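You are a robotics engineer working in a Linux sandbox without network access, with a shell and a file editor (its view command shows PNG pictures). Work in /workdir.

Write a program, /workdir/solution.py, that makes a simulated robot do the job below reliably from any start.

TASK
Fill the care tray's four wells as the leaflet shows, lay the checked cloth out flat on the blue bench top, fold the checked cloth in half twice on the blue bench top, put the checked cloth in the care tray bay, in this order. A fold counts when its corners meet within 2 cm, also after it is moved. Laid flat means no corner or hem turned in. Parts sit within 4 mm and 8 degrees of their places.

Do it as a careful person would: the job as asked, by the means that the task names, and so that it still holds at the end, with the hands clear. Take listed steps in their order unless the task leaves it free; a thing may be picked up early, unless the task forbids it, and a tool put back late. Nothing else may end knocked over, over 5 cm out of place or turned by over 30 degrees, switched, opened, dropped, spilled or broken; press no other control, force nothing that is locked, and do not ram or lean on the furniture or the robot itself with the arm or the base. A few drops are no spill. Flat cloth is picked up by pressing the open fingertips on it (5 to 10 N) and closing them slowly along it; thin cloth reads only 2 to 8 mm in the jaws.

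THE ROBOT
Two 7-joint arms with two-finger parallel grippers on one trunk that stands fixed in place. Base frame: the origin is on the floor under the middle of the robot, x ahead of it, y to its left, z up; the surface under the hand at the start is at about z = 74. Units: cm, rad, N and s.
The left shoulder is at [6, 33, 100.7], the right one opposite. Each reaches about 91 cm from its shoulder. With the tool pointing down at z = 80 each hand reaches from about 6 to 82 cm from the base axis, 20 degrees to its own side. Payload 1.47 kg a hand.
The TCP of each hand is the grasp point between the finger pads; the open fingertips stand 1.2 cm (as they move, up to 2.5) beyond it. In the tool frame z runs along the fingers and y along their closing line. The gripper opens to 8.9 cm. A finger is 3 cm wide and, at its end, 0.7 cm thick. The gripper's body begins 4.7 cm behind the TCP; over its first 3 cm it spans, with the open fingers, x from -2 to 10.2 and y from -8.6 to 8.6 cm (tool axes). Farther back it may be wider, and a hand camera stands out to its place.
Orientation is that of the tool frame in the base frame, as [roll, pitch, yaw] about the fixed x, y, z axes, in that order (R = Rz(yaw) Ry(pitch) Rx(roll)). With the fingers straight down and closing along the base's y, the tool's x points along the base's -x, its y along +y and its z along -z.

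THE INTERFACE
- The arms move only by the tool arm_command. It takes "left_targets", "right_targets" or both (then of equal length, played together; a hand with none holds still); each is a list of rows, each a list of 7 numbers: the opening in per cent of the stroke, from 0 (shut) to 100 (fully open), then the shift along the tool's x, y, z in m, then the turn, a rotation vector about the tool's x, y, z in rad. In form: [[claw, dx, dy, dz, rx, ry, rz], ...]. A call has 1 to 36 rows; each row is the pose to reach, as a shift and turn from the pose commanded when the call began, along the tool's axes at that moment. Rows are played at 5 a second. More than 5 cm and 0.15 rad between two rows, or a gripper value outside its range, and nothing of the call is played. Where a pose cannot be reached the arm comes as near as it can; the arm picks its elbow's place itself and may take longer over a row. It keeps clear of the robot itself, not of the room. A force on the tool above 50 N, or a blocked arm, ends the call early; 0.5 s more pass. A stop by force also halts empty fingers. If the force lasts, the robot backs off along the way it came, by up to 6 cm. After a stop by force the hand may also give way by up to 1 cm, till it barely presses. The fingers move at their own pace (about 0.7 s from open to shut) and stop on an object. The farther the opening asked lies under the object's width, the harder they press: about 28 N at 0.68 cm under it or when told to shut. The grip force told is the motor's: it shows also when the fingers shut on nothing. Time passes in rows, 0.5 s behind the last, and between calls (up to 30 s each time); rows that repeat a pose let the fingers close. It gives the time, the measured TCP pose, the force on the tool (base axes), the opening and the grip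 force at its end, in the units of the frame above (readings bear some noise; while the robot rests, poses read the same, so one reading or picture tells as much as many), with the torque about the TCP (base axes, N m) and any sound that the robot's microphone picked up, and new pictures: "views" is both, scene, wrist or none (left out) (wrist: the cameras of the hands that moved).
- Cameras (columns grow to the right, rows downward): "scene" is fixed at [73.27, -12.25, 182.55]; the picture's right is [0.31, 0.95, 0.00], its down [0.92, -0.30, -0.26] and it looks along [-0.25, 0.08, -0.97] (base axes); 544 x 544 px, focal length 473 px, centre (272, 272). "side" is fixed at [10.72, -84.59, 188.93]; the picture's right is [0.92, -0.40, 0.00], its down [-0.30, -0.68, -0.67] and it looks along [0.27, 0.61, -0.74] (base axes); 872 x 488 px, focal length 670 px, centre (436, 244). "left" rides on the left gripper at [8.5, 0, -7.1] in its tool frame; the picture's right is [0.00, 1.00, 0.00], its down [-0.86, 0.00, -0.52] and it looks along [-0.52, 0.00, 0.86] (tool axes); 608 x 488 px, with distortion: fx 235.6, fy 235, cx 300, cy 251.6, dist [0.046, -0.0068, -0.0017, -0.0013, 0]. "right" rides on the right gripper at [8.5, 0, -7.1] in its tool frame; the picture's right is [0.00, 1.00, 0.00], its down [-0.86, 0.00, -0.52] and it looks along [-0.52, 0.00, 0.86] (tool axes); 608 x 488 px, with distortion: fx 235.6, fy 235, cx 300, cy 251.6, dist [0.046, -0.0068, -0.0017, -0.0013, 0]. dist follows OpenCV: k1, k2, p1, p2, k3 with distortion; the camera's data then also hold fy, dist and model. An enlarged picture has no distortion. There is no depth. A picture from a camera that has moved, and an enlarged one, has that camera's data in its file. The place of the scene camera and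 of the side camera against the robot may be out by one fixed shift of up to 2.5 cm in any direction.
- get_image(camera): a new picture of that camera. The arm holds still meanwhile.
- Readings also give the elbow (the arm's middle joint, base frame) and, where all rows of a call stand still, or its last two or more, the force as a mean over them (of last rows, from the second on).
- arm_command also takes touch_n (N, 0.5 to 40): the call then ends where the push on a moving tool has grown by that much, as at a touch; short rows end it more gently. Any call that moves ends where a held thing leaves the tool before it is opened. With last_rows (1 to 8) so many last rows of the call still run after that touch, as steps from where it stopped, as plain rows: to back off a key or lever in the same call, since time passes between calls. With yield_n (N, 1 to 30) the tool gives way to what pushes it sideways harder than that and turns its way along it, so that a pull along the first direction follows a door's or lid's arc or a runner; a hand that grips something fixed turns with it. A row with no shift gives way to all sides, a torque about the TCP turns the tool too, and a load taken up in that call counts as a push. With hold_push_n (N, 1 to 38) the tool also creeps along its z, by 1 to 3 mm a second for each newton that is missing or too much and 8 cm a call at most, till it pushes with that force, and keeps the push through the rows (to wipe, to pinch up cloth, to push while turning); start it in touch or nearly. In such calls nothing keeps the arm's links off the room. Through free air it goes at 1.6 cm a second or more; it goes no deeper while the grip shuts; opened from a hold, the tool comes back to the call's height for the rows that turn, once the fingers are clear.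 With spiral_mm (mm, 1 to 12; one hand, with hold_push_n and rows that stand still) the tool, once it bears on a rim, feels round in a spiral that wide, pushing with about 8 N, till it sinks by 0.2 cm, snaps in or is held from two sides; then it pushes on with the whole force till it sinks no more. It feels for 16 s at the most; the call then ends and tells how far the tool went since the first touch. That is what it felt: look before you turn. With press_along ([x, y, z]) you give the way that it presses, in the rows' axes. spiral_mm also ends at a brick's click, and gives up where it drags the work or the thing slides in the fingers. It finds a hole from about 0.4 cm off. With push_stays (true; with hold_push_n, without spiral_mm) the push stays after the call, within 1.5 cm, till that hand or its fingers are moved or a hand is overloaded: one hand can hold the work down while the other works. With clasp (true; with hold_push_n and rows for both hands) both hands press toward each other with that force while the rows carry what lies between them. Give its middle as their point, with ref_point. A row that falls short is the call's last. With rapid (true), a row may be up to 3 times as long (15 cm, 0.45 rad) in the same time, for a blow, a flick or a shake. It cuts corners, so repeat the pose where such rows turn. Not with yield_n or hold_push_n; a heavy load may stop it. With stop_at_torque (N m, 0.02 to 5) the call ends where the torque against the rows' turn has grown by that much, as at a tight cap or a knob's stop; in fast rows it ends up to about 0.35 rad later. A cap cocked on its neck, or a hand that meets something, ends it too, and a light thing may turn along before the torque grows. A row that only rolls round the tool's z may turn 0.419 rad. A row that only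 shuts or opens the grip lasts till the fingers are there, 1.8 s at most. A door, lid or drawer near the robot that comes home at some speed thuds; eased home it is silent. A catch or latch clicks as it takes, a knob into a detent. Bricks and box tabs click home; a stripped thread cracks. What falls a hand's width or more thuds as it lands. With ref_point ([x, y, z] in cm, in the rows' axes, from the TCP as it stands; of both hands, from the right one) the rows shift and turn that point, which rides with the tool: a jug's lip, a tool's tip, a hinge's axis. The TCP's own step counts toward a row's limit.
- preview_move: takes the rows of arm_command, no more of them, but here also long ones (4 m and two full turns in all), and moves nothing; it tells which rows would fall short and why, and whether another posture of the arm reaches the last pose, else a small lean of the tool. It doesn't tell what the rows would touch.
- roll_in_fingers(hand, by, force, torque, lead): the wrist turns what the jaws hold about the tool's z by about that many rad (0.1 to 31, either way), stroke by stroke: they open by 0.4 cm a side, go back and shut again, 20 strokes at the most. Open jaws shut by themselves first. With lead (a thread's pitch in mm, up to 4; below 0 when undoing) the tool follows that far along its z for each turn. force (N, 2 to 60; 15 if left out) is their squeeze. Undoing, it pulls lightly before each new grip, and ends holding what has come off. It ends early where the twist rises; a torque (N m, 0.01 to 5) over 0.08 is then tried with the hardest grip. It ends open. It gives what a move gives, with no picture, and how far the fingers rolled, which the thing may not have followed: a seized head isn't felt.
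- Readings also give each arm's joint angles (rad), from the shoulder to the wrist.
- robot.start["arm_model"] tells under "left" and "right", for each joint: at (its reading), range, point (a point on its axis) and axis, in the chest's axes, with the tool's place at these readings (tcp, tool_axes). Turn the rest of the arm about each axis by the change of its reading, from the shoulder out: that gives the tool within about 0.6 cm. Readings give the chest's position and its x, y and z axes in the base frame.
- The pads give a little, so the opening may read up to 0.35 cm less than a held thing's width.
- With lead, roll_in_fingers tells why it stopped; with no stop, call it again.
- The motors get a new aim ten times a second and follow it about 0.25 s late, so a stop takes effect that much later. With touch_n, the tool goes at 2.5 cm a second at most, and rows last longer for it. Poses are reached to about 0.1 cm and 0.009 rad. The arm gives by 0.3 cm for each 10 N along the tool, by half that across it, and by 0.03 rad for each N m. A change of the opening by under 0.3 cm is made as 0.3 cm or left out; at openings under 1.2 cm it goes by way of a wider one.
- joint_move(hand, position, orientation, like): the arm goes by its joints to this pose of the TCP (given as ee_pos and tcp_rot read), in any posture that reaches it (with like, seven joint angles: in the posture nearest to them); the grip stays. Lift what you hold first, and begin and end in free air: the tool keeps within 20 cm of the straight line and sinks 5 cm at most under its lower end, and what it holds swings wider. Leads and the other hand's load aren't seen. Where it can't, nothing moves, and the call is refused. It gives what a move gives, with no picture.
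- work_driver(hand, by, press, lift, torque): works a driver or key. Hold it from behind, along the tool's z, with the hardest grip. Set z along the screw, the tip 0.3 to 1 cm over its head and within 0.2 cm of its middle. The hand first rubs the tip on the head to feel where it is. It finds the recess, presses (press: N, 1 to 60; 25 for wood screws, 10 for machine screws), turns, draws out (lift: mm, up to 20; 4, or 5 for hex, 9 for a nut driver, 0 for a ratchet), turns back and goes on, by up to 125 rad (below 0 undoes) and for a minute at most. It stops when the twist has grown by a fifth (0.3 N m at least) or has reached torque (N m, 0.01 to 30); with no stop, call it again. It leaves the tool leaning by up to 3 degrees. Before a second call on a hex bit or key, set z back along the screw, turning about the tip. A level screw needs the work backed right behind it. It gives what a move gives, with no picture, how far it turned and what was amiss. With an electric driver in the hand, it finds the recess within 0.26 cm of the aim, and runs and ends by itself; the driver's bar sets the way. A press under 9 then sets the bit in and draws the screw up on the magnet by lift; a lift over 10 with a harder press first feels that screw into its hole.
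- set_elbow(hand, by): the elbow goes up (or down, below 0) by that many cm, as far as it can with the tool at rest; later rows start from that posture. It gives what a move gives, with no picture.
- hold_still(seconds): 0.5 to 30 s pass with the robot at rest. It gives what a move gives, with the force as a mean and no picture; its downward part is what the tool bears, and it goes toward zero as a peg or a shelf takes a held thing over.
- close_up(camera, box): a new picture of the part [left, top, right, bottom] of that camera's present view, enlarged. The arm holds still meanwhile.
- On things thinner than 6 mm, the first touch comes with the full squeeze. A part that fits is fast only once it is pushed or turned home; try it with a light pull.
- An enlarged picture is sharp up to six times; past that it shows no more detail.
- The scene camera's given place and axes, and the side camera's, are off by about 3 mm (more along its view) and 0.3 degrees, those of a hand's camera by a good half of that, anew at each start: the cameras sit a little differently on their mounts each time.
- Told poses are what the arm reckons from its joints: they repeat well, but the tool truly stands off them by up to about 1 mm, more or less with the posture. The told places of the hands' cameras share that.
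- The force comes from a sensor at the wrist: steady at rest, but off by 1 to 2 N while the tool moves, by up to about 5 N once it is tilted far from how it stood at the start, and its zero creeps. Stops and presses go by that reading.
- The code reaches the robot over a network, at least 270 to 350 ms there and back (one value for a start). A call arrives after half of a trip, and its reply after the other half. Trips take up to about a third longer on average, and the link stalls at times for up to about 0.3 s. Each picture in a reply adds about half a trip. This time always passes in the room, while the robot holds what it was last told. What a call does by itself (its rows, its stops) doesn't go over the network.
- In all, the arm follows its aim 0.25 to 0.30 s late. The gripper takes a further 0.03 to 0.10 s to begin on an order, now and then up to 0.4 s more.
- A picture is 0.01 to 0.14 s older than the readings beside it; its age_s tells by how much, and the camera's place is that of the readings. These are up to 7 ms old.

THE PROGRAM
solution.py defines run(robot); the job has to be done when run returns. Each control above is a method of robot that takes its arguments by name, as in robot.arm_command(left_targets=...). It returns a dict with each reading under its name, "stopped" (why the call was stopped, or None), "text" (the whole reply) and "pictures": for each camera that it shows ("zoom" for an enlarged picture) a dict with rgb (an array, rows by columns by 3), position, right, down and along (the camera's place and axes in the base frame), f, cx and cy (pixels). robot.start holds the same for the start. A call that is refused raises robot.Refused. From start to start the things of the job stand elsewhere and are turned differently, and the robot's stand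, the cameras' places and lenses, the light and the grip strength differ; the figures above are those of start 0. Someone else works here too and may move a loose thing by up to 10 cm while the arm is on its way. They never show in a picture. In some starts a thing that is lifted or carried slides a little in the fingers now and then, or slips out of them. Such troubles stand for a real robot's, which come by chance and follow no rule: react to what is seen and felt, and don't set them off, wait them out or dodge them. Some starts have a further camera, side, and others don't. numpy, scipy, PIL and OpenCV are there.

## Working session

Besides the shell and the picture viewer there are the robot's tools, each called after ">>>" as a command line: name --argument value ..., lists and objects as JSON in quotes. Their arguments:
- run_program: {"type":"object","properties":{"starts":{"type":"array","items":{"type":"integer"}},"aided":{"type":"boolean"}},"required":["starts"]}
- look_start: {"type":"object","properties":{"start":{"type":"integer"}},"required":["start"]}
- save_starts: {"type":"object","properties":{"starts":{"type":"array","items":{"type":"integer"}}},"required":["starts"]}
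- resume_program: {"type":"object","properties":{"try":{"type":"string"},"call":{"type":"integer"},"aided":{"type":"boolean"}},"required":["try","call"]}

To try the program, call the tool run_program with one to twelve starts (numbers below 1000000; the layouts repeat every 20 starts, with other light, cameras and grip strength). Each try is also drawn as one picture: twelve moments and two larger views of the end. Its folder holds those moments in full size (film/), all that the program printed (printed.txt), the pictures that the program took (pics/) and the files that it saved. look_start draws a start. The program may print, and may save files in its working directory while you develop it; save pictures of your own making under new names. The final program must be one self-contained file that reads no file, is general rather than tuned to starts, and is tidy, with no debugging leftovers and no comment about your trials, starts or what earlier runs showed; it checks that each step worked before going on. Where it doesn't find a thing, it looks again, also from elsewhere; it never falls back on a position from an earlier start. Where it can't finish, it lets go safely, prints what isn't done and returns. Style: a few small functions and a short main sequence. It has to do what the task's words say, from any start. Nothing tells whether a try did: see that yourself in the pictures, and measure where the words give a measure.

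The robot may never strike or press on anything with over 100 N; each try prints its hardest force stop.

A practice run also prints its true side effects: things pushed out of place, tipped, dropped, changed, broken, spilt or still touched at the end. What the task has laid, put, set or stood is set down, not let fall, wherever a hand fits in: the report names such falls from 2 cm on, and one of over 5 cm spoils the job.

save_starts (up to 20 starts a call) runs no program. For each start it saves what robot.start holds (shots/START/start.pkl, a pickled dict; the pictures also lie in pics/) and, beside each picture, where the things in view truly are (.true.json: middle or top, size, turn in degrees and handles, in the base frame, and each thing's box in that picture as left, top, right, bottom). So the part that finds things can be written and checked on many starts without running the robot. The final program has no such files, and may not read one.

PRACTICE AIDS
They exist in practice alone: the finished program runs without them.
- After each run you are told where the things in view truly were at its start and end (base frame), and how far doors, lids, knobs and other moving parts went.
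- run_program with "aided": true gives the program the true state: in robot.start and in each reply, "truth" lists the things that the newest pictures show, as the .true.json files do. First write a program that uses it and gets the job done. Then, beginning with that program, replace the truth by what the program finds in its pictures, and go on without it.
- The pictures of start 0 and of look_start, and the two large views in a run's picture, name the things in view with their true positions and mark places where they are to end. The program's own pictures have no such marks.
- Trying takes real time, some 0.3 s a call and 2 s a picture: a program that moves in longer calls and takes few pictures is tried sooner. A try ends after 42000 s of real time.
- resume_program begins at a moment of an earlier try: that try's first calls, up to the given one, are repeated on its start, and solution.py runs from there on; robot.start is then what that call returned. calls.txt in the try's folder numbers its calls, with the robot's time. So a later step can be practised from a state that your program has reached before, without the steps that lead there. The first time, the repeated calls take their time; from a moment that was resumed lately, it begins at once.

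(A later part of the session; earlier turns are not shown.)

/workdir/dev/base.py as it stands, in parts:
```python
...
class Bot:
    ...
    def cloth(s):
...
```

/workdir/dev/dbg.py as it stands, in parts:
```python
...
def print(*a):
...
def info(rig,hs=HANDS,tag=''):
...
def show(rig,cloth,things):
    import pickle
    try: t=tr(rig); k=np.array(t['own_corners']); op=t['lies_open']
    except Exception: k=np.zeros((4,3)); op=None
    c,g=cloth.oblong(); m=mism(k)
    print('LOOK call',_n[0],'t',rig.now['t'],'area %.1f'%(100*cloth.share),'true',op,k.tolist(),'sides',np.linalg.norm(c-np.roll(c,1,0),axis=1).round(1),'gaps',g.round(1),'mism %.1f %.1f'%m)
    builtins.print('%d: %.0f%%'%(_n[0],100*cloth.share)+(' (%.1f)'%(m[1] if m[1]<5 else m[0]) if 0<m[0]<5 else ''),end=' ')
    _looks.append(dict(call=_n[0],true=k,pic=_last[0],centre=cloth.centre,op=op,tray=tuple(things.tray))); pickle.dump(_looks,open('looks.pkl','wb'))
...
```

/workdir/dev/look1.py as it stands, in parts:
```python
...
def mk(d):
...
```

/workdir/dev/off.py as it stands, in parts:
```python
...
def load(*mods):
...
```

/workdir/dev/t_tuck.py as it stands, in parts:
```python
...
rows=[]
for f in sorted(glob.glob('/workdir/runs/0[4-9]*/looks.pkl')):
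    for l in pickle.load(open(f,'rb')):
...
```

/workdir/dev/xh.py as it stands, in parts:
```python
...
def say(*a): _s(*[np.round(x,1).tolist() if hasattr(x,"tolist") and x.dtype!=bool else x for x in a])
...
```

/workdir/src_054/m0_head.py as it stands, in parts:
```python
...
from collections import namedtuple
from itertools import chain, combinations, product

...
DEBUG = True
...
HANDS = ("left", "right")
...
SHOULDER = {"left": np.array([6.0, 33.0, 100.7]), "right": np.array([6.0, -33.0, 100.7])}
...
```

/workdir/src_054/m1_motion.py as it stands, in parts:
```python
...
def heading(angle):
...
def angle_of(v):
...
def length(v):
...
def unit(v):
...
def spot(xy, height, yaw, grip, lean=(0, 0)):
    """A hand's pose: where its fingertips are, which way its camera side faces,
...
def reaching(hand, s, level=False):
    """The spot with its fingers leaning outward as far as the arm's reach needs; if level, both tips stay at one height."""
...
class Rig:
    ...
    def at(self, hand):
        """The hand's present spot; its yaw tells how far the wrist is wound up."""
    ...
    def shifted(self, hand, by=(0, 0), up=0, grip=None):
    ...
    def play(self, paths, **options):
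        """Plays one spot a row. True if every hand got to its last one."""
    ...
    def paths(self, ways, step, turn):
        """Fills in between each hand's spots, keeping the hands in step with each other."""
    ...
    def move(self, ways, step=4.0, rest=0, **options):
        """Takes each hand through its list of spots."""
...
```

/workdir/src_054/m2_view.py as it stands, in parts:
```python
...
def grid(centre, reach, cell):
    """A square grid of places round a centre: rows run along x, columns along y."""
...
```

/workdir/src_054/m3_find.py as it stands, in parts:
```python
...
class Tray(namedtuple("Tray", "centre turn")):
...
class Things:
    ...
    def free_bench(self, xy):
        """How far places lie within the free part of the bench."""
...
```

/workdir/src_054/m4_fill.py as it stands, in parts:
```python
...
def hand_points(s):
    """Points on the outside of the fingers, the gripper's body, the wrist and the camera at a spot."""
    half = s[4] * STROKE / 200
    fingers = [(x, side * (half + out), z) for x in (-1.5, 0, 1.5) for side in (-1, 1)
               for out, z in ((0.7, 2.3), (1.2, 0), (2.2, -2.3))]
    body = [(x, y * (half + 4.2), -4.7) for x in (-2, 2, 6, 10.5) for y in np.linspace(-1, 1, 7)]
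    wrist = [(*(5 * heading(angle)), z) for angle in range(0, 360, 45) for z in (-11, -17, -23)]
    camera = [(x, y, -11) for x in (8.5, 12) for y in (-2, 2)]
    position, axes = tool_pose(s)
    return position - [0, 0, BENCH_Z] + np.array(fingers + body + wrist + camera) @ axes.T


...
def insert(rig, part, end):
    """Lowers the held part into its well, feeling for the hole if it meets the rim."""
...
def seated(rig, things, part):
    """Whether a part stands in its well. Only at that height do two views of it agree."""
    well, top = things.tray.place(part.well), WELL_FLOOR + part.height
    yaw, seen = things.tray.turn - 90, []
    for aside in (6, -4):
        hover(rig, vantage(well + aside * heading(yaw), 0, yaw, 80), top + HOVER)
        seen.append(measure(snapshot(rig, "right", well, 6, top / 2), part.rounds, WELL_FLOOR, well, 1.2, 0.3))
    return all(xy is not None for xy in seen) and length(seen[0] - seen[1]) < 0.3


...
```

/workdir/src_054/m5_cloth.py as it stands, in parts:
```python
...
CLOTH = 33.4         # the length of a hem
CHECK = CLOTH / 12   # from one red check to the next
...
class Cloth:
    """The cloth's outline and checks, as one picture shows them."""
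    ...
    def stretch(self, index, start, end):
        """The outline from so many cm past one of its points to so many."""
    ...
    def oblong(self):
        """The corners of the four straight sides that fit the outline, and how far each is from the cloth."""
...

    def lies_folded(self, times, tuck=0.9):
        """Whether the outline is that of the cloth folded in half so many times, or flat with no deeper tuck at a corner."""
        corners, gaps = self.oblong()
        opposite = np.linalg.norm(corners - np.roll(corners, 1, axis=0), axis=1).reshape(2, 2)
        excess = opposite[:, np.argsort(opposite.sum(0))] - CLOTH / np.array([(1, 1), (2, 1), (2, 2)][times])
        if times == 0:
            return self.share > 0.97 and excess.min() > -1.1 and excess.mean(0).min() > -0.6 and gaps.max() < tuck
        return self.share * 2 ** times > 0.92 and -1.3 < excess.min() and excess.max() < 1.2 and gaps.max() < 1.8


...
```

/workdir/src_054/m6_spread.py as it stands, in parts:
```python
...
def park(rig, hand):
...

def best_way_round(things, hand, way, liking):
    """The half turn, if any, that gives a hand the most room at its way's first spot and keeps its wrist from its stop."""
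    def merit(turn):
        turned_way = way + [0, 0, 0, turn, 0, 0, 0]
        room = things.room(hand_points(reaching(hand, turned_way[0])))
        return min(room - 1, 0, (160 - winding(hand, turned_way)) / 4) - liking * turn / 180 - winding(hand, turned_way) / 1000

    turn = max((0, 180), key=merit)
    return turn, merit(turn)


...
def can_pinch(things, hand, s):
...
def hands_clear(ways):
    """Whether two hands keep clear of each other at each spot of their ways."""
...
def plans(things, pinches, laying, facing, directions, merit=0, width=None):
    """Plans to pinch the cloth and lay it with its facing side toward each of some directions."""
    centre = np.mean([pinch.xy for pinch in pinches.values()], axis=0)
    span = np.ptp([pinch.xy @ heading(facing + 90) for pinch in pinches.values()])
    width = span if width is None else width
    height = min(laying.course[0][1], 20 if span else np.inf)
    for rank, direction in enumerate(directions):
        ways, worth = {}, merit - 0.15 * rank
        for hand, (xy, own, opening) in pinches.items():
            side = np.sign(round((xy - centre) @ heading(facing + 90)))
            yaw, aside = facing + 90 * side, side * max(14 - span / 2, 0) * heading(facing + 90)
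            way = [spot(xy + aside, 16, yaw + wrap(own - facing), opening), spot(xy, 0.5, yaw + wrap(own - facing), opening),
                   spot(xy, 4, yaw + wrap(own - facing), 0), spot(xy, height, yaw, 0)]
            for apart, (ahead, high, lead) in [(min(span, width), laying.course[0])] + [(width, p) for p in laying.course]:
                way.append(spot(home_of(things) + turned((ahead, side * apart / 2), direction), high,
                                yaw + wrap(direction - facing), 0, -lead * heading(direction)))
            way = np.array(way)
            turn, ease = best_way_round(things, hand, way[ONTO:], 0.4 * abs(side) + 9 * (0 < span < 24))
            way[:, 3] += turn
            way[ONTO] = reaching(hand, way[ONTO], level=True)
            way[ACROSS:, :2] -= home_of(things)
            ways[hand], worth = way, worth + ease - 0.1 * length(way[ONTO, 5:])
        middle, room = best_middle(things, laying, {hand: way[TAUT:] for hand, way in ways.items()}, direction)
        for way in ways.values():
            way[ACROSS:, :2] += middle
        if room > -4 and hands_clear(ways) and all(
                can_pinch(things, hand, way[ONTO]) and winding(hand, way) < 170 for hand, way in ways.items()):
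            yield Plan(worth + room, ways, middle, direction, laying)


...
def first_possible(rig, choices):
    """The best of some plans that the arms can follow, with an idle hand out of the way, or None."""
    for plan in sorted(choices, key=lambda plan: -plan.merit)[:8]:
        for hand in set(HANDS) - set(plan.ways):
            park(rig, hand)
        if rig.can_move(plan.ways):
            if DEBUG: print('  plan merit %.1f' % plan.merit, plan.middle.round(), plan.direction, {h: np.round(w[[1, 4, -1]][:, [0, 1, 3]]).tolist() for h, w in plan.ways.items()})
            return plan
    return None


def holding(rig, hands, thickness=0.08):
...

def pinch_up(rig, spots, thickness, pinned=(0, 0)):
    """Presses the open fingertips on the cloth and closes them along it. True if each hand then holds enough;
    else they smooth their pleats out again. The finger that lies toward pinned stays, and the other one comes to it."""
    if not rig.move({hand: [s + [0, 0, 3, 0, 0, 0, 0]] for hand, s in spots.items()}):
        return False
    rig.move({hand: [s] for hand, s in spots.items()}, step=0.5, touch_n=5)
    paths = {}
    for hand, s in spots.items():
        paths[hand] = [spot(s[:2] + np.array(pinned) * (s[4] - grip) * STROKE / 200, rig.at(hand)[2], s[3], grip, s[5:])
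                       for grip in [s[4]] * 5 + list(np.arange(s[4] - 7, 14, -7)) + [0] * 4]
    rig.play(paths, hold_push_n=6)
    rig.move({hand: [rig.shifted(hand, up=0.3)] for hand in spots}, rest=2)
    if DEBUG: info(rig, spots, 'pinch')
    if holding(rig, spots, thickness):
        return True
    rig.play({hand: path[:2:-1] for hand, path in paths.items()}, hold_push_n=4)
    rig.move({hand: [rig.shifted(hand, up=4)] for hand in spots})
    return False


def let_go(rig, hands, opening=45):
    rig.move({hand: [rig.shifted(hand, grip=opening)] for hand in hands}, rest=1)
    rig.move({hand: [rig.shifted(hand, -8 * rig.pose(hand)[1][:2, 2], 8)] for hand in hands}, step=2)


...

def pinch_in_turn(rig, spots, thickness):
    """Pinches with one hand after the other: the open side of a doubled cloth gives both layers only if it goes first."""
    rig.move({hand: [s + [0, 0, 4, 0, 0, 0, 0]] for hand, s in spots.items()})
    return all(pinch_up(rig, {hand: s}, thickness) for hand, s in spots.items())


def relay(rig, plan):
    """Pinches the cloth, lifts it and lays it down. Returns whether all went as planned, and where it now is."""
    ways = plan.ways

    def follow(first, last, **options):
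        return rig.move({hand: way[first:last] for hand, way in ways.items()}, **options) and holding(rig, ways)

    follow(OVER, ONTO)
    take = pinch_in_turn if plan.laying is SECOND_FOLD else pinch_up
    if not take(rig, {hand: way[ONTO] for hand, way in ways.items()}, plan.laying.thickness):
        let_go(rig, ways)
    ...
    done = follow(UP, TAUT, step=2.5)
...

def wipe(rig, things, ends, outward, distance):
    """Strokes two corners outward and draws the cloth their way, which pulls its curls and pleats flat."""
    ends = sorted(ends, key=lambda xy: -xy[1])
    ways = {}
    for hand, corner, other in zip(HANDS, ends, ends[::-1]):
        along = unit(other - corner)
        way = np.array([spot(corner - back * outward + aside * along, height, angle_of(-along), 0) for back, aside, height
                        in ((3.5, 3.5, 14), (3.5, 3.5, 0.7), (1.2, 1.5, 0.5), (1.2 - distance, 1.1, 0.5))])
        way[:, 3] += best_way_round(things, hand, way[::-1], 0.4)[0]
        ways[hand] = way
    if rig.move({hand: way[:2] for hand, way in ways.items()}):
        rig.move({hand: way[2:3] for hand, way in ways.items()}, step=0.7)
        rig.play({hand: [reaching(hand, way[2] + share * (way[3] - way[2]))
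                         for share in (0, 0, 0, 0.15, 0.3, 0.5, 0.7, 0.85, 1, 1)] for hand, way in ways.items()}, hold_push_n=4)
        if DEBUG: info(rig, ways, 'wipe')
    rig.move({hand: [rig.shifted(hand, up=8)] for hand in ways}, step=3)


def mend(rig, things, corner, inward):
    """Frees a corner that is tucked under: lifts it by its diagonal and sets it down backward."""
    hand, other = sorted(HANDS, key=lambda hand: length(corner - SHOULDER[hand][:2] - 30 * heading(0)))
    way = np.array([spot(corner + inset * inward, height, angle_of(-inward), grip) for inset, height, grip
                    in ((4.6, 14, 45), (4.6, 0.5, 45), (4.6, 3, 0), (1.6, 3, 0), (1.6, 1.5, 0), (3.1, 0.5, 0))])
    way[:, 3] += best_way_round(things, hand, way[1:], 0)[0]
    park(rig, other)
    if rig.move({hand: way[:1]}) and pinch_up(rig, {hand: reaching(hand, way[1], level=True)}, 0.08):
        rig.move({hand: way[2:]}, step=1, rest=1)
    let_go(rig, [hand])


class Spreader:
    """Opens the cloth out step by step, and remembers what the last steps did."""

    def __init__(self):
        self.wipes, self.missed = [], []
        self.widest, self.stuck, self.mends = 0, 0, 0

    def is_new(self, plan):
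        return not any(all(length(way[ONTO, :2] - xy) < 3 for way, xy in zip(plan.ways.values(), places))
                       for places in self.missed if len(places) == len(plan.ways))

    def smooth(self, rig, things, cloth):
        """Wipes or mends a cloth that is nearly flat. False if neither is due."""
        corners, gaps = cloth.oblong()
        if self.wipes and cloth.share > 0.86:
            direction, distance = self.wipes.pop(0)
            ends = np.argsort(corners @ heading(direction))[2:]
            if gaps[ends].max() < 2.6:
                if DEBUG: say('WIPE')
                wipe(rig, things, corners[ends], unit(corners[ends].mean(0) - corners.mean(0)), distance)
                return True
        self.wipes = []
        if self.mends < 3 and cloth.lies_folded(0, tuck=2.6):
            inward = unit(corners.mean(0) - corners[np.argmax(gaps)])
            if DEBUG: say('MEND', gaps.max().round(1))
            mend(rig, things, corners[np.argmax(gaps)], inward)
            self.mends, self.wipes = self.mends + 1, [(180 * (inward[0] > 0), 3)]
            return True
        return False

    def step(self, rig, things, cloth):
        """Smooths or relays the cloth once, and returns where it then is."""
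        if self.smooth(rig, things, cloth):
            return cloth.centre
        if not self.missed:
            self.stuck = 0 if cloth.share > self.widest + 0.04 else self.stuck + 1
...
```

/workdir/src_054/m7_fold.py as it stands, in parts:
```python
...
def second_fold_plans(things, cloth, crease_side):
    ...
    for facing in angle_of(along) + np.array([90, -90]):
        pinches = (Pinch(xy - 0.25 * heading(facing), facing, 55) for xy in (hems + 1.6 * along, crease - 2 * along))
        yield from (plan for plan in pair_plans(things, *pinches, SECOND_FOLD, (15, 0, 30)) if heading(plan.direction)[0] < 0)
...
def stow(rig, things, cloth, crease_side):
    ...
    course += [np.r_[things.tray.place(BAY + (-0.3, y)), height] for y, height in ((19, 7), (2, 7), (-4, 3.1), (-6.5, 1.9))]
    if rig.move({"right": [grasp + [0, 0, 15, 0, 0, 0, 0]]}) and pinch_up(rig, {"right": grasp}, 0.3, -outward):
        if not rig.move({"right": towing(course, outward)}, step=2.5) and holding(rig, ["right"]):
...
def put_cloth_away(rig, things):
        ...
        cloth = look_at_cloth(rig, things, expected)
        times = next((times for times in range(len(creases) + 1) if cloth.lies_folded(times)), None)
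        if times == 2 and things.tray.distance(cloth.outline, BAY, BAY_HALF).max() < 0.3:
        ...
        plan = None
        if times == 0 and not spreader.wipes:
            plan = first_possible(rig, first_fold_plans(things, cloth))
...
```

```bash
cd /workdir; python3 - <<'EOF'
import re
def sub(f,a,b):
    s=open(f).read(); assert s.count(a)==1,(f,a,s.count(a)); open(f,'w').write(s.replace(a,b))
f='src/m5_cloth.py'
sub(f,'''    def lies_folded(self, times, tuck=0.9):
        """Whether the outline is that of the cloth folded in half so many times, or flat with no deeper tuck at a corner."""
        corners, gaps = self.oblong()
        opposite = np.linalg.norm(corners - np.roll(corners, 1, axis=0), axis=1).reshape(2, 2)
        excess = opposite[:, np.argsort(opposite.sum(0))] - CLOTH / np.array([(1, 1), (2, 1), (2, 2)][times])
        if times == 0:
            return self.share > 0.97 and excess.min() > -1.1 and excess.mean(0).min() > -0.6 and gaps.max() < tuck
        return self.share * 2 ** times > 0.92 and -1.3 < excess.min() and excess.max() < 1.2 and gaps.max() < 1.8
''','''    def bluntness(self):
        """For each corner of the oblong: above 0 if the cloth is turned in there, so that it falls short and has no point."""
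        corners, gaps = self.oblong()
        nearest = np.linalg.norm(self.outline[:, None] - corners, axis=2).argmin(0)
        points = [(self.stretch(index, -2, 2)[[0, -1]].mean(0) - self.outline[index]) @ unit(corners.mean(0) - corner)
                  for index, corner in zip(nearest, corners)]
        return gaps - points + 0.12

    def has_size(self, times):
        """Whether the outline is as long and as wide as that of the cloth folded in half so many times."""
        corners, gaps = self.oblong()
        opposite = np.linalg.norm(corners - np.roll(corners, 1, axis=0), axis=1).reshape(2, 2)
        excess = opposite[:, np.argsort(opposite.sum(0))] - CLOTH / np.array([(1, 1), (2, 1), (2, 2)][times])
        if times == 0:
            return self.share > 0.97 and excess.min() > -1.1 and excess.mean(0).min() > -0.6 and gaps.max() < 2.6
        return self.share * 2 ** times > 0.92 and -1.3 < excess.min() and excess.max() < 1.2 and gaps.max() < 1.8

    def lies_folded(self, times):
        """Whether the cloth lies folded in half so many times; for none, whether it lies flat."""
        return self.has_size(times) and (times > 0 or self.bluntness().max() < 0)
''')
f='src/m4_fill.py'
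sub(f,"length(seen[0] - seen[1]) < 0.3","length(seen[0] - seen[1]) < 0.5")
sub(f,"camera = [(x, y, -11) for x in (8.5, 12) for y in (-2, 2)]","camera = list(product((8.5, 12), (-2, 2), (-8, -11)))")
f='src/m6_spread.py'
sub(f,'''def best_way_round(things, hand, way, liking):
    """The half turn, if any, that gives a hand the most room at its way's first spot and keeps its wrist from its stop."""
    def merit(turn):
        turned_way = way + [0, 0, 0, turn, 0, 0, 0]
        room = things.room(hand_points(reaching(hand, turned_way[0])))
''','''def room_along(things, hand, way):
    return min(things.room(hand_points(reaching(hand, s))) for s in way)


def best_way_round(things, hand, way, liking, settled=None):
    """The half turn, if any, that keeps a wrist from its stop and gives the hand most room, as far as its way is settled."""
    def merit(turn):
        turned_way = way + [0, 0, 0, turn, 0, 0, 0]
        room = room_along(things, hand, turned_way[:settled])
''')
sub(f,"0.4 * abs(side) + 9 * (0 < span < 24))","0.4 * abs(side) + 9 * (0 < span < 24), settled=1)")
sub(f,'''    for plan in sorted(choices, key=lambda plan: -plan.merit)[:8]:
''','''    ranked = sorted(choices, key=lambda plan: -plan.merit)
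    for plan in islice((plan for plan in ranked if hands_clear(rig.paths(plan.ways, 4, 12))), 8):
''')
sub('src/m0_head.py',"chain, combinations, product","chain, combinations, islice, product")
s=open(f).read()
a=s.index("def pinch_up("); b=s.index("def let_go(")
s=s[:a]+'''def closing(rig, spots, drift):
    """For each hand, the spots in which its fingers close along the bench while it drifts by so much."""
    return {hand: [spot(s[:2] + np.array(drift) * (1 - grip / s[4]), rig.at(hand)[2], s[3], grip, s[5:])
                   for grip in [s[4]] * 5 + list(np.arange(s[4] - 7, 14, -7)) + [0] * 4] for hand, s in spots.items()}


def unpinch(rig, spots, drift=(0, 0)):
    """Opens the fingers while they press on the cloth, which smooths their pleats out again."""
    rig.play({hand: path[:2:-1] for hand, path in closing(rig, spots, drift).items()}, hold_push_n=4)
    rig.move({hand: [rig.shifted(hand, up=4)] for hand in spots}, step=2)


def pinch_up(rig, spots, thickness, drift=(0, 0)):
    """Presses the open fingertips on the cloth and closes them along it. True if each hand then holds enough."""
    if not rig.move({hand: [s + [0, 0, 3, 0, 0, 0, 0]] for hand, s in spots.items()}):
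        return False
    rig.move({hand: [s] for hand, s in spots.items()}, step=0.5, touch_n=5)
    rig.play(closing(rig, spots, drift), hold_push_n=6)
    rig.move({hand: [rig.shifted(hand, up=0.3)] for hand in spots}, rest=2)
    if DEBUG: info(rig, spots, 'pinch')
    if holding(rig, spots, thickness):
        return True
    unpinch(rig, spots, drift)
    return False


def pinch_doubled(rig, spots, thickness):
    """Pinches a doubled cloth at its crease and lifts that a little. Both layers then stand up in a ridge
    that runs to the open side, where the other hand closes on it."""
    (first, crease), (second, hems) = spots.items()
    if not (rig.move({hand: [s + [0, 0, 6, 0, 0, 0, 0]] for hand, s in spots.items()})
            and pinch_up(rig, {first: crease}, thickness)):
        return False
    shutting = [spot(hems[:2], 0.7, hems[3], grip, hems[5:]) for grip in (hems[4], 30, 0, 0)]
    if rig.move({first: [rig.shifted(first, up=3.5)]}, step=1) and rig.move({second: shutting[:1]}, step=1.5):
        rig.play({second: shutting})
    if DEBUG: info(rig, spots, 'doubled')
    if holding(rig, spots, thickness):
        return True
    rig.move({hand: [spot(s[:2], 0.5, s[3], 0, s[5:])] for hand, s in spots.items()}, step=0.5, touch_n=5)
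    unpinch(rig, spots)
    return False


'''+s[b:]
a=s.index("def pinch_in_turn("); b=s.index("def relay(")
s=s[:a]+s[b:]
s=s.replace("take = pinch_in_turn if","take = pinch_doubled if")
a=s.index("def wipe("); b=s.index("class Spreader")
s=s[:a]+'''def wipe(rig, things, ends, outward, distance):
    """Strokes two corners outward and draws the cloth their way, which pulls its curls and pleats flat.
    The stroke is as long as there is room for. False if there is none."""
    ends = ends[np.argsort(-ends[:, 1])]
    for stroke in np.arange(distance, 1, -1):
        ways = {}
        for hand, corner, other in zip(HANDS, ends, ends[::-1]):
            along = unit(other - corner)
            way = np.array([spot(corner - back * outward + aside * along, height, angle_of(-along), 0) for back, aside, height
                            in ((3.5, 3.5, 14), (3.5, 3.5, 0.7), (1.2, 1.5, 0.5), (1.2 - stroke, 1.1, 0.5))])
            way[:, 3] += best_way_round(things, hand, way, 0.4)[0]
            ways[hand] = way
        if (things.free_bench(ends + (stroke - 1.2) * outward).min() > -0.5 and hands_clear(rig.paths(ways, 4, 12))
                and all(room_along(things, hand, way) > 0.3 for hand, way in ways.items())):
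            break
    else:
        return False
    if rig.move({hand: way[:2] for hand, way in ways.items()}):
        rig.move({hand: way[2:3] for hand, way in ways.items()}, step=0.7)
        rig.play({hand: [reaching(hand, way[2] + share * (way[3] - way[2]))
                         for share in (0, 0, 0, 0.15, 0.3, 0.5, 0.7, 0.85, 1, 1)] for hand, way in ways.items()}, hold_push_n=4)
        if DEBUG: info(rig, ways, 'wipe'); say('WIPE', stroke)
    rig.move({hand: [rig.shifted(hand, up=8)] for hand in ways}, step=3)
    return True


def mend(rig, things, corner, inward):
    """Frees a corner that is tucked under: lifts it by its diagonal, sets it down farther out and strokes it back in,
    so that its tip rolls out. False if there is no room for that."""
    hand, other = sorted(HANDS, key=lambda hand: length(corner - SHOULDER[hand][:2] - 30 * heading(0)))
    way = np.array([spot(corner + inset * inward, height, angle_of(-inward), grip) for inset, height, grip
                    in ((4.6, 14, 45), (4.6, 0.5, 45), (4.6, 2.5, 0), (3.1, 2.5, 0), (3.1, 0.3, 0), (4.9, 0.3, 45))])
    way[:, 3] += best_way_round(things, hand, way, 0)[0]
    way[1:] = [reaching(hand, s, level=True) for s in way[1:]]
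    if not all(can_pinch(things, hand, s) for s in way[1:]):
        return False
    park(rig, other)
    if rig.move({hand: way[:1]}) and pinch_up(rig, {hand: way[1]}, 0.08):
        rig.move({hand: way[2:5]}, step=1)
        unpinch(rig, {hand: way[5]}, -1.8 * inward)
    let_go(rig, [hand])
    return True


'''+s[b:]
a=s.index("        corners, gaps = cloth.oblong()\n        if self.wipes"); b=s.index("    def step(self")
s=s[:a]+'''        corners, gaps = cloth.oblong()
        while self.wipes and cloth.share > 0.86:
            direction, distance = self.wipes.pop(0)
            ends = np.argsort(corners @ heading(direction))[2:]
            if gaps[ends].max() > 2.6:
                break
            if wipe(rig, things, corners[ends], unit(corners[ends].mean(0) - corners.mean(0)), distance):
                return True
        self.wipes = []
        corner = corners[np.argmax(cloth.bluntness())]
        inward = unit(corners.mean(0) - corner)
        if self.mends < 3 and cloth.has_size(0) and not cloth.lies_folded(0) and mend(rig, things, corner, inward):
            if DEBUG: say('MEND', cloth.bluntness().max().round(1))
            away = 180 * (inward[0] < 0)
            self.mends, self.wipes = self.mends + 1, [(away, 4), (away + 180, 2)]
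            return True
        return False

'''+s[b:]
open(f,'w').write(s)
f='src/m7_fold.py'
sub(f,"for xy in (hems + 1.6 * along, crease - 2 * along))","for xy in (crease - 2 * along, hems + 2.4 * along))")
sub(f,'pinch_up(rig, {"right": grasp}, 0.3, -outward)','pinch_up(rig, {"right": grasp}, 0.3, -2 * outward)')
EOF
sed -n 1,200p dev/t_plan.py; cat dev/t_cloth.py | head -30
```

```text
import sys,time; sys.path.insert(0,'/workdir/dev')
from look1 import *
g=load('m0_head','m1_motion','m2_view','m3_find','m4_fill','m5_cloth','m6_spread','m7_fold'); globals().update(g)
def setup(a):
    l=get(a); T=Things(); T.tray=Tray(np.array(l['tray'][0]),l['tray'][1]); b=T.tray.centre+(16.4,33)
    T.near_edge=b[0]-34; T.left_edge=b[1]+62; T.leaflet=(b[0]+12.5,b[1]-9); T.note_placed(PARTS)
    return T,Cloth(mk(l['pic']),grid(np.array(l['centre']),27,0.1),T.tray,T.near_edge)
def top(ch,n=2):
    return [(round(float(p.merit),1),p.middle.round().tolist(),int(p.direction),{h[0]:np.round(w[1,[0,1,3]]).tolist() for h,w in p.ways.items()}) for p in sorted(ch,key=lambda p:-p.merit)[:n]]
if __name__=='__main__':
  for a in sys.argv[1:]:
    T,c=setup(a); t=time.time(); print(a,round(c.share,2))
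    if c.lies_folded(0): print(' F1',top(first_fold_plans(T,c)))
    elif c.lies_folded(1): print(' F2',top(second_fold_plans(T,c,240)))
    else:
        for ch in list(hem_plans(T,c))[:3]: print(' H',top(ch,1))
        print(' E',top(edge_plans(T,c),1)); print(' T',top(next(tip_plans(T,c)),1))
    print(' %.1fs'%(time.time()-t))
import sys; sys.path.insert(0,'/workdir/dev')
from off import *
g=load('m0_head','m1_motion','m2_view','m3_find','m5_cloth'); globals().update(g)
def draw(v,c,r,tag,true=None,tray=((0,-200),0)):
    P=grid(c,r,0.1); cl=Cloth(v,P,Tray(np.array(tray[0]),tray[1]),tray[0][0]-17.7)
    im=(255*(v.colours(P,0.2)/255)**0.7)[::-1,::-1].astype('u1').copy()
    px=lambda p:(int((c[1]+r-p[1])*10),int((c[0]+r-p[0])*10))
    cv2.putText(im,tag+' %d%%'%(cl.share*100),(3,16),0,.6,(255,255,0),2)
    if cl.share<=SCRAP: return im
    cv2.polylines(im,[np.array([px(p) for p in cl.outline])],True,(0,255,0),1)
    for k in true if true is not None else []: cv2.circle(im,px(k),6,(255,0,255),2)
    for i,a in cl.tips():
        hs=cl.corner(i); h=hs[0]; col=(255,255,0) if h.sure>0.5 else (0,0,0)
        cv2.putText(im,'%.1f%s%s'%(h.sure,'-+'[int(h.kind>0)],'-+'[int(h.side>0)]),(px(h.xy)[0]-20,px(h.xy)[1]-6),0,.55,col,2)
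        if h.sure>0.5:
            for way,hh in zip((1,-1),hs):
                e,run=cl.hem_end(i,way,hh.kind)
                if e: cv2.line(im,px(hh.xy+.5*hh.inward),px(e.xy+.5*e.inward),(0,255,255),2)
    return im
def centre_of(v):
    d=v.axes.T@np.r_[(np.array(v.rgb.shape[1::-1])/2-v.middle)/v.focus,1]; return v.eye[:2]+d[:2]*v.eye[2]/-d[2]
if __name__=='__main__':
    ims=[]
    for f in '005_start0/pics/027 006_start0/pics/049 008_start0/pics/088 009_start0/pics/114 017_start0/pics/108 017_start0/pics/151 017_start0/pics/192 018_start0/pics/110 018_start0/pics/117 025_start0/pics/138'.split():
        v=View(pic(f'/workdir/runs/{f}_zoom.png')); ims.append(draw(v,centre_of(v),26,f[:3]))
    for n in (0,2,3,4,5,6,11,14,16,19):
        T=truth(n); v=View(pic(zooms(n)[1])); ims.append(draw(v,np.array(T['checked cloth']['centre'][:2]),20,str(n),T['checked cloth']['own_corners']))
    sheet(ims,5,370)
```

```bash
cd /workdir; python3 - <<'EOF'
def sub(f,a,b):
    s=open(f).read(); assert s.count(a)==1,(f,a,s.count(a)); open(f,'w').write(s.replace(a,b))
sub('src/m6_spread.py','''        """Smooths or relays the cloth once, and returns where it then is."""
        if self.smooth(rig, things, cloth):
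            return cloth.centre
''','''        """Relays the cloth once, and returns where it then is."""
''')
f='src/m7_fold.py'
sub(f,'''        times = next((times''','''        if spreader.smooth(rig, things, cloth):
            expected = cloth.centre
            continue
        times = next((times''')
sub(f,"if times == 0 and not spreader.wipes:","if times == 0:")
EOF
cat > dev/t_face.py <<'EOF'
import sys,glob; sys.path.insert(0,'/workdir/dev')
from look1 import *
def mism(k):
    d=lambda i,j: length(k[i,:2]-k[j,:2])
    return min((max(d(0,1),d(2,3)),max(d(0,3),d(1,2)))), max(d(i,j) for i in range(4) for j in range(i))
rows=[]
for f in sorted(glob.glob('/workdir/runs/0[4-9]*/looks.pkl')):
    for l in pickle.load(open(f,'rb')):
        k=np.array(l['true'])
        if l['op'] is None or 'tray' not in l or mism(k)[1]>7: continue
        T=Tray(*l['tray']); cl=Cloth(mk(l['pic']),grid(np.array(l['centre']),32,0.1),T,0)
        cs,g=cl.oblong(); sides=np.linalg.norm(cs-np.roll(cs,1,0),axis=1)
        m=cl.depth>1.2; P=cl.places[m]; r=cl.red[m]-cl.red[m].mean(); out=[]
        for u in (cs[1]-cs[0],cs[2]-cs[1]):
            out.append(max(abs((r*np.exp(2j*np.pi*(P@heading(angle_of(u)+a))/CHECK)).mean())/r.std() for a in range(-6,7)))
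        print(f.split('/')[-2].replace('start',''),l['call'],'bay' if T.distance(cl.centre)<0 else '   ','mism %.1f'%mism(k)[1],cl.has_size(2),'%.0f'%(cl.share*100),sides.round(1),g.max().round(1),np.round(out,2))
EOF
python3 dev/t_face.py
```

```text
045_45 109     mism 7.0 False 21 [13.7 19.1 12.  18.4] 2.5 [0.04 0.06]
045_47 264     mism 2.4 False 27 [16.6 16.8 18.2 17.5] 0.8 [0.45 0.43]
045_50 461     mism 2.8 True 26 [17.  17.  17.2 17.1] 0.4 [0.43 0.43]
045_51 284     mism 2.0 True 26 [16.8 16.9 17.  17.4] 0.5 [0.42 0.47]
045_51 302 bay mism 1.8 True 26 [16.6 17.3 17.1 16.7] 0.9 [0.39 0.34]
045_52 254     mism 1.9 True 26 [17.  16.7 17.4 16.9] 0.4 [0.43 0.45]
045_53 285     mism 2.1 True 27 [17.3 16.9 17.4 17.6] 0.4 [0.45 0.44]
045_53 303 bay mism 0.9 True 26 [16.8 17.1 17.  17.1] 0.3 [0.45 0.43]
045_56 207     mism 1.5 True 26 [16.9 17.3 16.7 17.5] 0.5 [0.44 0.44]
045_56 225 bay mism 3.2 True 26 [16.6 17.4 17.3 16.6] 1.1 [0.39 0.44]
049_41 27     mism 2.4 True 25 [16.1 16.9 16.4 16.9] 0.9 [0.43 0.37]
050_41 24     mism 1.9 True 26 [16.7 16.6 17.2 16.9] 0.5 [0.43 0.44]
053_41 25     mism 1.3 True 26 [17.  17.  17.3 16.6] 0.4 [0.43 0.44]
054_64 198     mism 2.4 True 27 [17.6 17.1 16.9 17.3] 0.5 [0.43 0.44]
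054_64 212 bay mism 0.3 True 26 [16.9 16.9 17.2 17. ] 0.3 [0.43 0.43]
054_65 400     mism 4.3 False 23 [16.3 16.8 14.5 16. ] 1.3 [0.22 0.22]
054_68 216     mism 2.2 True 27 [17.6 17.2 17.1 17.4] 0.4 [0.43 0.44]
054_68 231 bay mism 0.8 True 26 [16.8 17.  17.1 17.3] 0.3 [0.44 0.44]
054_69 232     mism 2.6 False 28 [17.1 16.9 18.4 18.6] 0.9 [0.45 0.42]
054_72 227     mism 2.5 False 27 [17.2 16.7 17.9 18. ] 1.5 [0.36 0.39]
054_72 448     mism 1.9 True 27 [17.1 17.3 17.1 17.4] 0.3 [0.41 0.4 ]
054_72 462 bay mism 0.4 True 26 [16.8 17.1 17.  17. ] 0.3 [0.35 0.36]
054_74 221     mism 1.8 True 26 [17.1 16.9 16.9 17. ] 0.5 [0.44 0.44]
054_74 235 bay mism 3.5 True 26 [17.4 16.3 16.9 17.2] 0.9 [0.28 0.26]
054_75 212     mism 2.4 False 28 [19.  16.7 16.9 18.3] 1.5 [0.43 0.44]
054_75 391     mism 2.8 False 28 [17.4 16.8 18.  18.8] 1.3 [0.42 0.45]
054_77 283     mism 1.4 True 27 [17.  17.5 17.2 17.1] 0.4 [0.44 0.43]
054_77 297 bay mism 0.7 True 26 [17.1 16.9 17.  16.8] 0.2 [0.44 0.43]
055_74 3     mism 1.8 True 26 [17.2 16.9 16.8 17. ] 0.5 [0.44 0.44]
056_74 3     mism 1.8 True 26 [17.2 17.  16.8 17. ] 0.6 [0.44 0.44]
057_64 27     mism 1.5 True 26 [17.1 16.6 17.1 17.4] 0.5 [0.43 0.43]
058_64 27     mism 1.1 True 26 [17.2 16.8 16.9 17.1] 0.4 [0.44 0.43]
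059_64 27     mism 2.0 True 27 [17.1 17.  17.5 17.3] 0.5 [0.43 0.44]
```

```bash
cd /workdir; python3 - <<'EOF'
def sub(f,a,b):
    s=open(f).read(); assert s.count(a)==1,(f,a,s.count(a)); open(f,'w').write(s.replace(a,b))
f='src/m5_cloth.py'
sub(f,'''    def lies_folded(self, times):
        """Whether the cloth lies folded in half so many times; for none, whether it lies flat."""
        return self.has_size(times) and (times > 0 or self.bluntness().max() < 0)
''','''    def evenness(self):
        """How evenly the checks run on over the whole top layer, both ways; a pleat breaks their beat."""
        places, red = self.places[self.depth > 1.2], self.red[self.depth > 1.2]
        red = (red - red.mean()) / red.std()
        return min(max(abs(np.mean(red * np.exp(2j * np.pi * places @ heading(angle_of(side) + slant) / CHECK)))
                       for slant in range(-6, 7)) for side in np.diff(self.oblong()[0][:3], axis=0))

    def lies_folded(self, times):
        """Whether the cloth lies folded in half so many times; for none, whether it lies flat."""
        return self.has_size(times) and (self.bluntness().max() < 0 if times == 0 else times == 1 or self.evenness() > 0.31)
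''')
sub('dev/dbg.py',"'mism %.1f %.1f'%m)","'mism %.1f %.1f'%m,'blunt',cloth.bluntness().round(1),'even %.2f'%cloth.evenness())")
EOF
cat dev/r.py; python3 dev/t_plan.py 054_64:175 054_78:180 054_74:221 2>&1 | cut -c1-300; ./mk.sh src/m[0-7]*.py dev/dbg.py dev/r.py; python3 -m pyflakes solution.py 2>&1 | head; python3 -c "import solution"; cp -r src src_064
```

```text
ROUNDS=26
054_64:175 0.52
 F2 [(1.3, [52.0, 18.0], 195, {'r': [60.0, 6.0, 299.0], 'l': [54.0, 17.0, 119.0]}), (1.3, [54.0, 19.0], 180, {'r': [60.0, 6.0, 299.0], 'l': [54.0, 17.0, 119.0]})]
 0.9s
054_78:180 1.0
 H [(5.3, [48.0, 4.0], 0, {'r': [60.0, -9.0, -95.0], 'l': [61.0, 21.0, 94.0]})]
 H [(1.8, [48.0, 4.0], 0, {'r': [62.0, 19.0, -356.0], 'l': [32.0, 19.0, 1.0]})]
 H [(3.4, [48.0, 4.0], 0, {'r': [60.0, -9.0, -95.0], 'l': [61.0, 18.0, 94.0]})]
 E [(1.3, [48.0, 4.0], 180, {'r': [33.0, -9.0, 270.0], 'l': [33.0, 20.0, 90.0]})]
 T [(1.6, [46.0, 4.0], 90, {'l': [33.0, 20.0, 318.0]})]
 5.2s
054_74:221 0.26
 H [(-6.3, [50.0, 4.0], 0, {'r': [43.0, -3.0, 15.0], 'l': [52.0, 10.0, 104.0]})]
 H [(3.2, [48.0, 6.0], 180, {'r': [45.0, -4.0, 283.0], 'l': [51.0, 10.0, 14.0]})]
 H [(1.1, [48.0, 6.0], 180, {'l': [54.0, 10.0, 16.0], 'r': [44.0, -2.0, 286.0]})]
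 E []
 T [(1.6, [46.0, 4.0], 90, {'l': [41.0, 8.0, 326.0]})]
 3.2s
python3.13: No module named pyflakes
```

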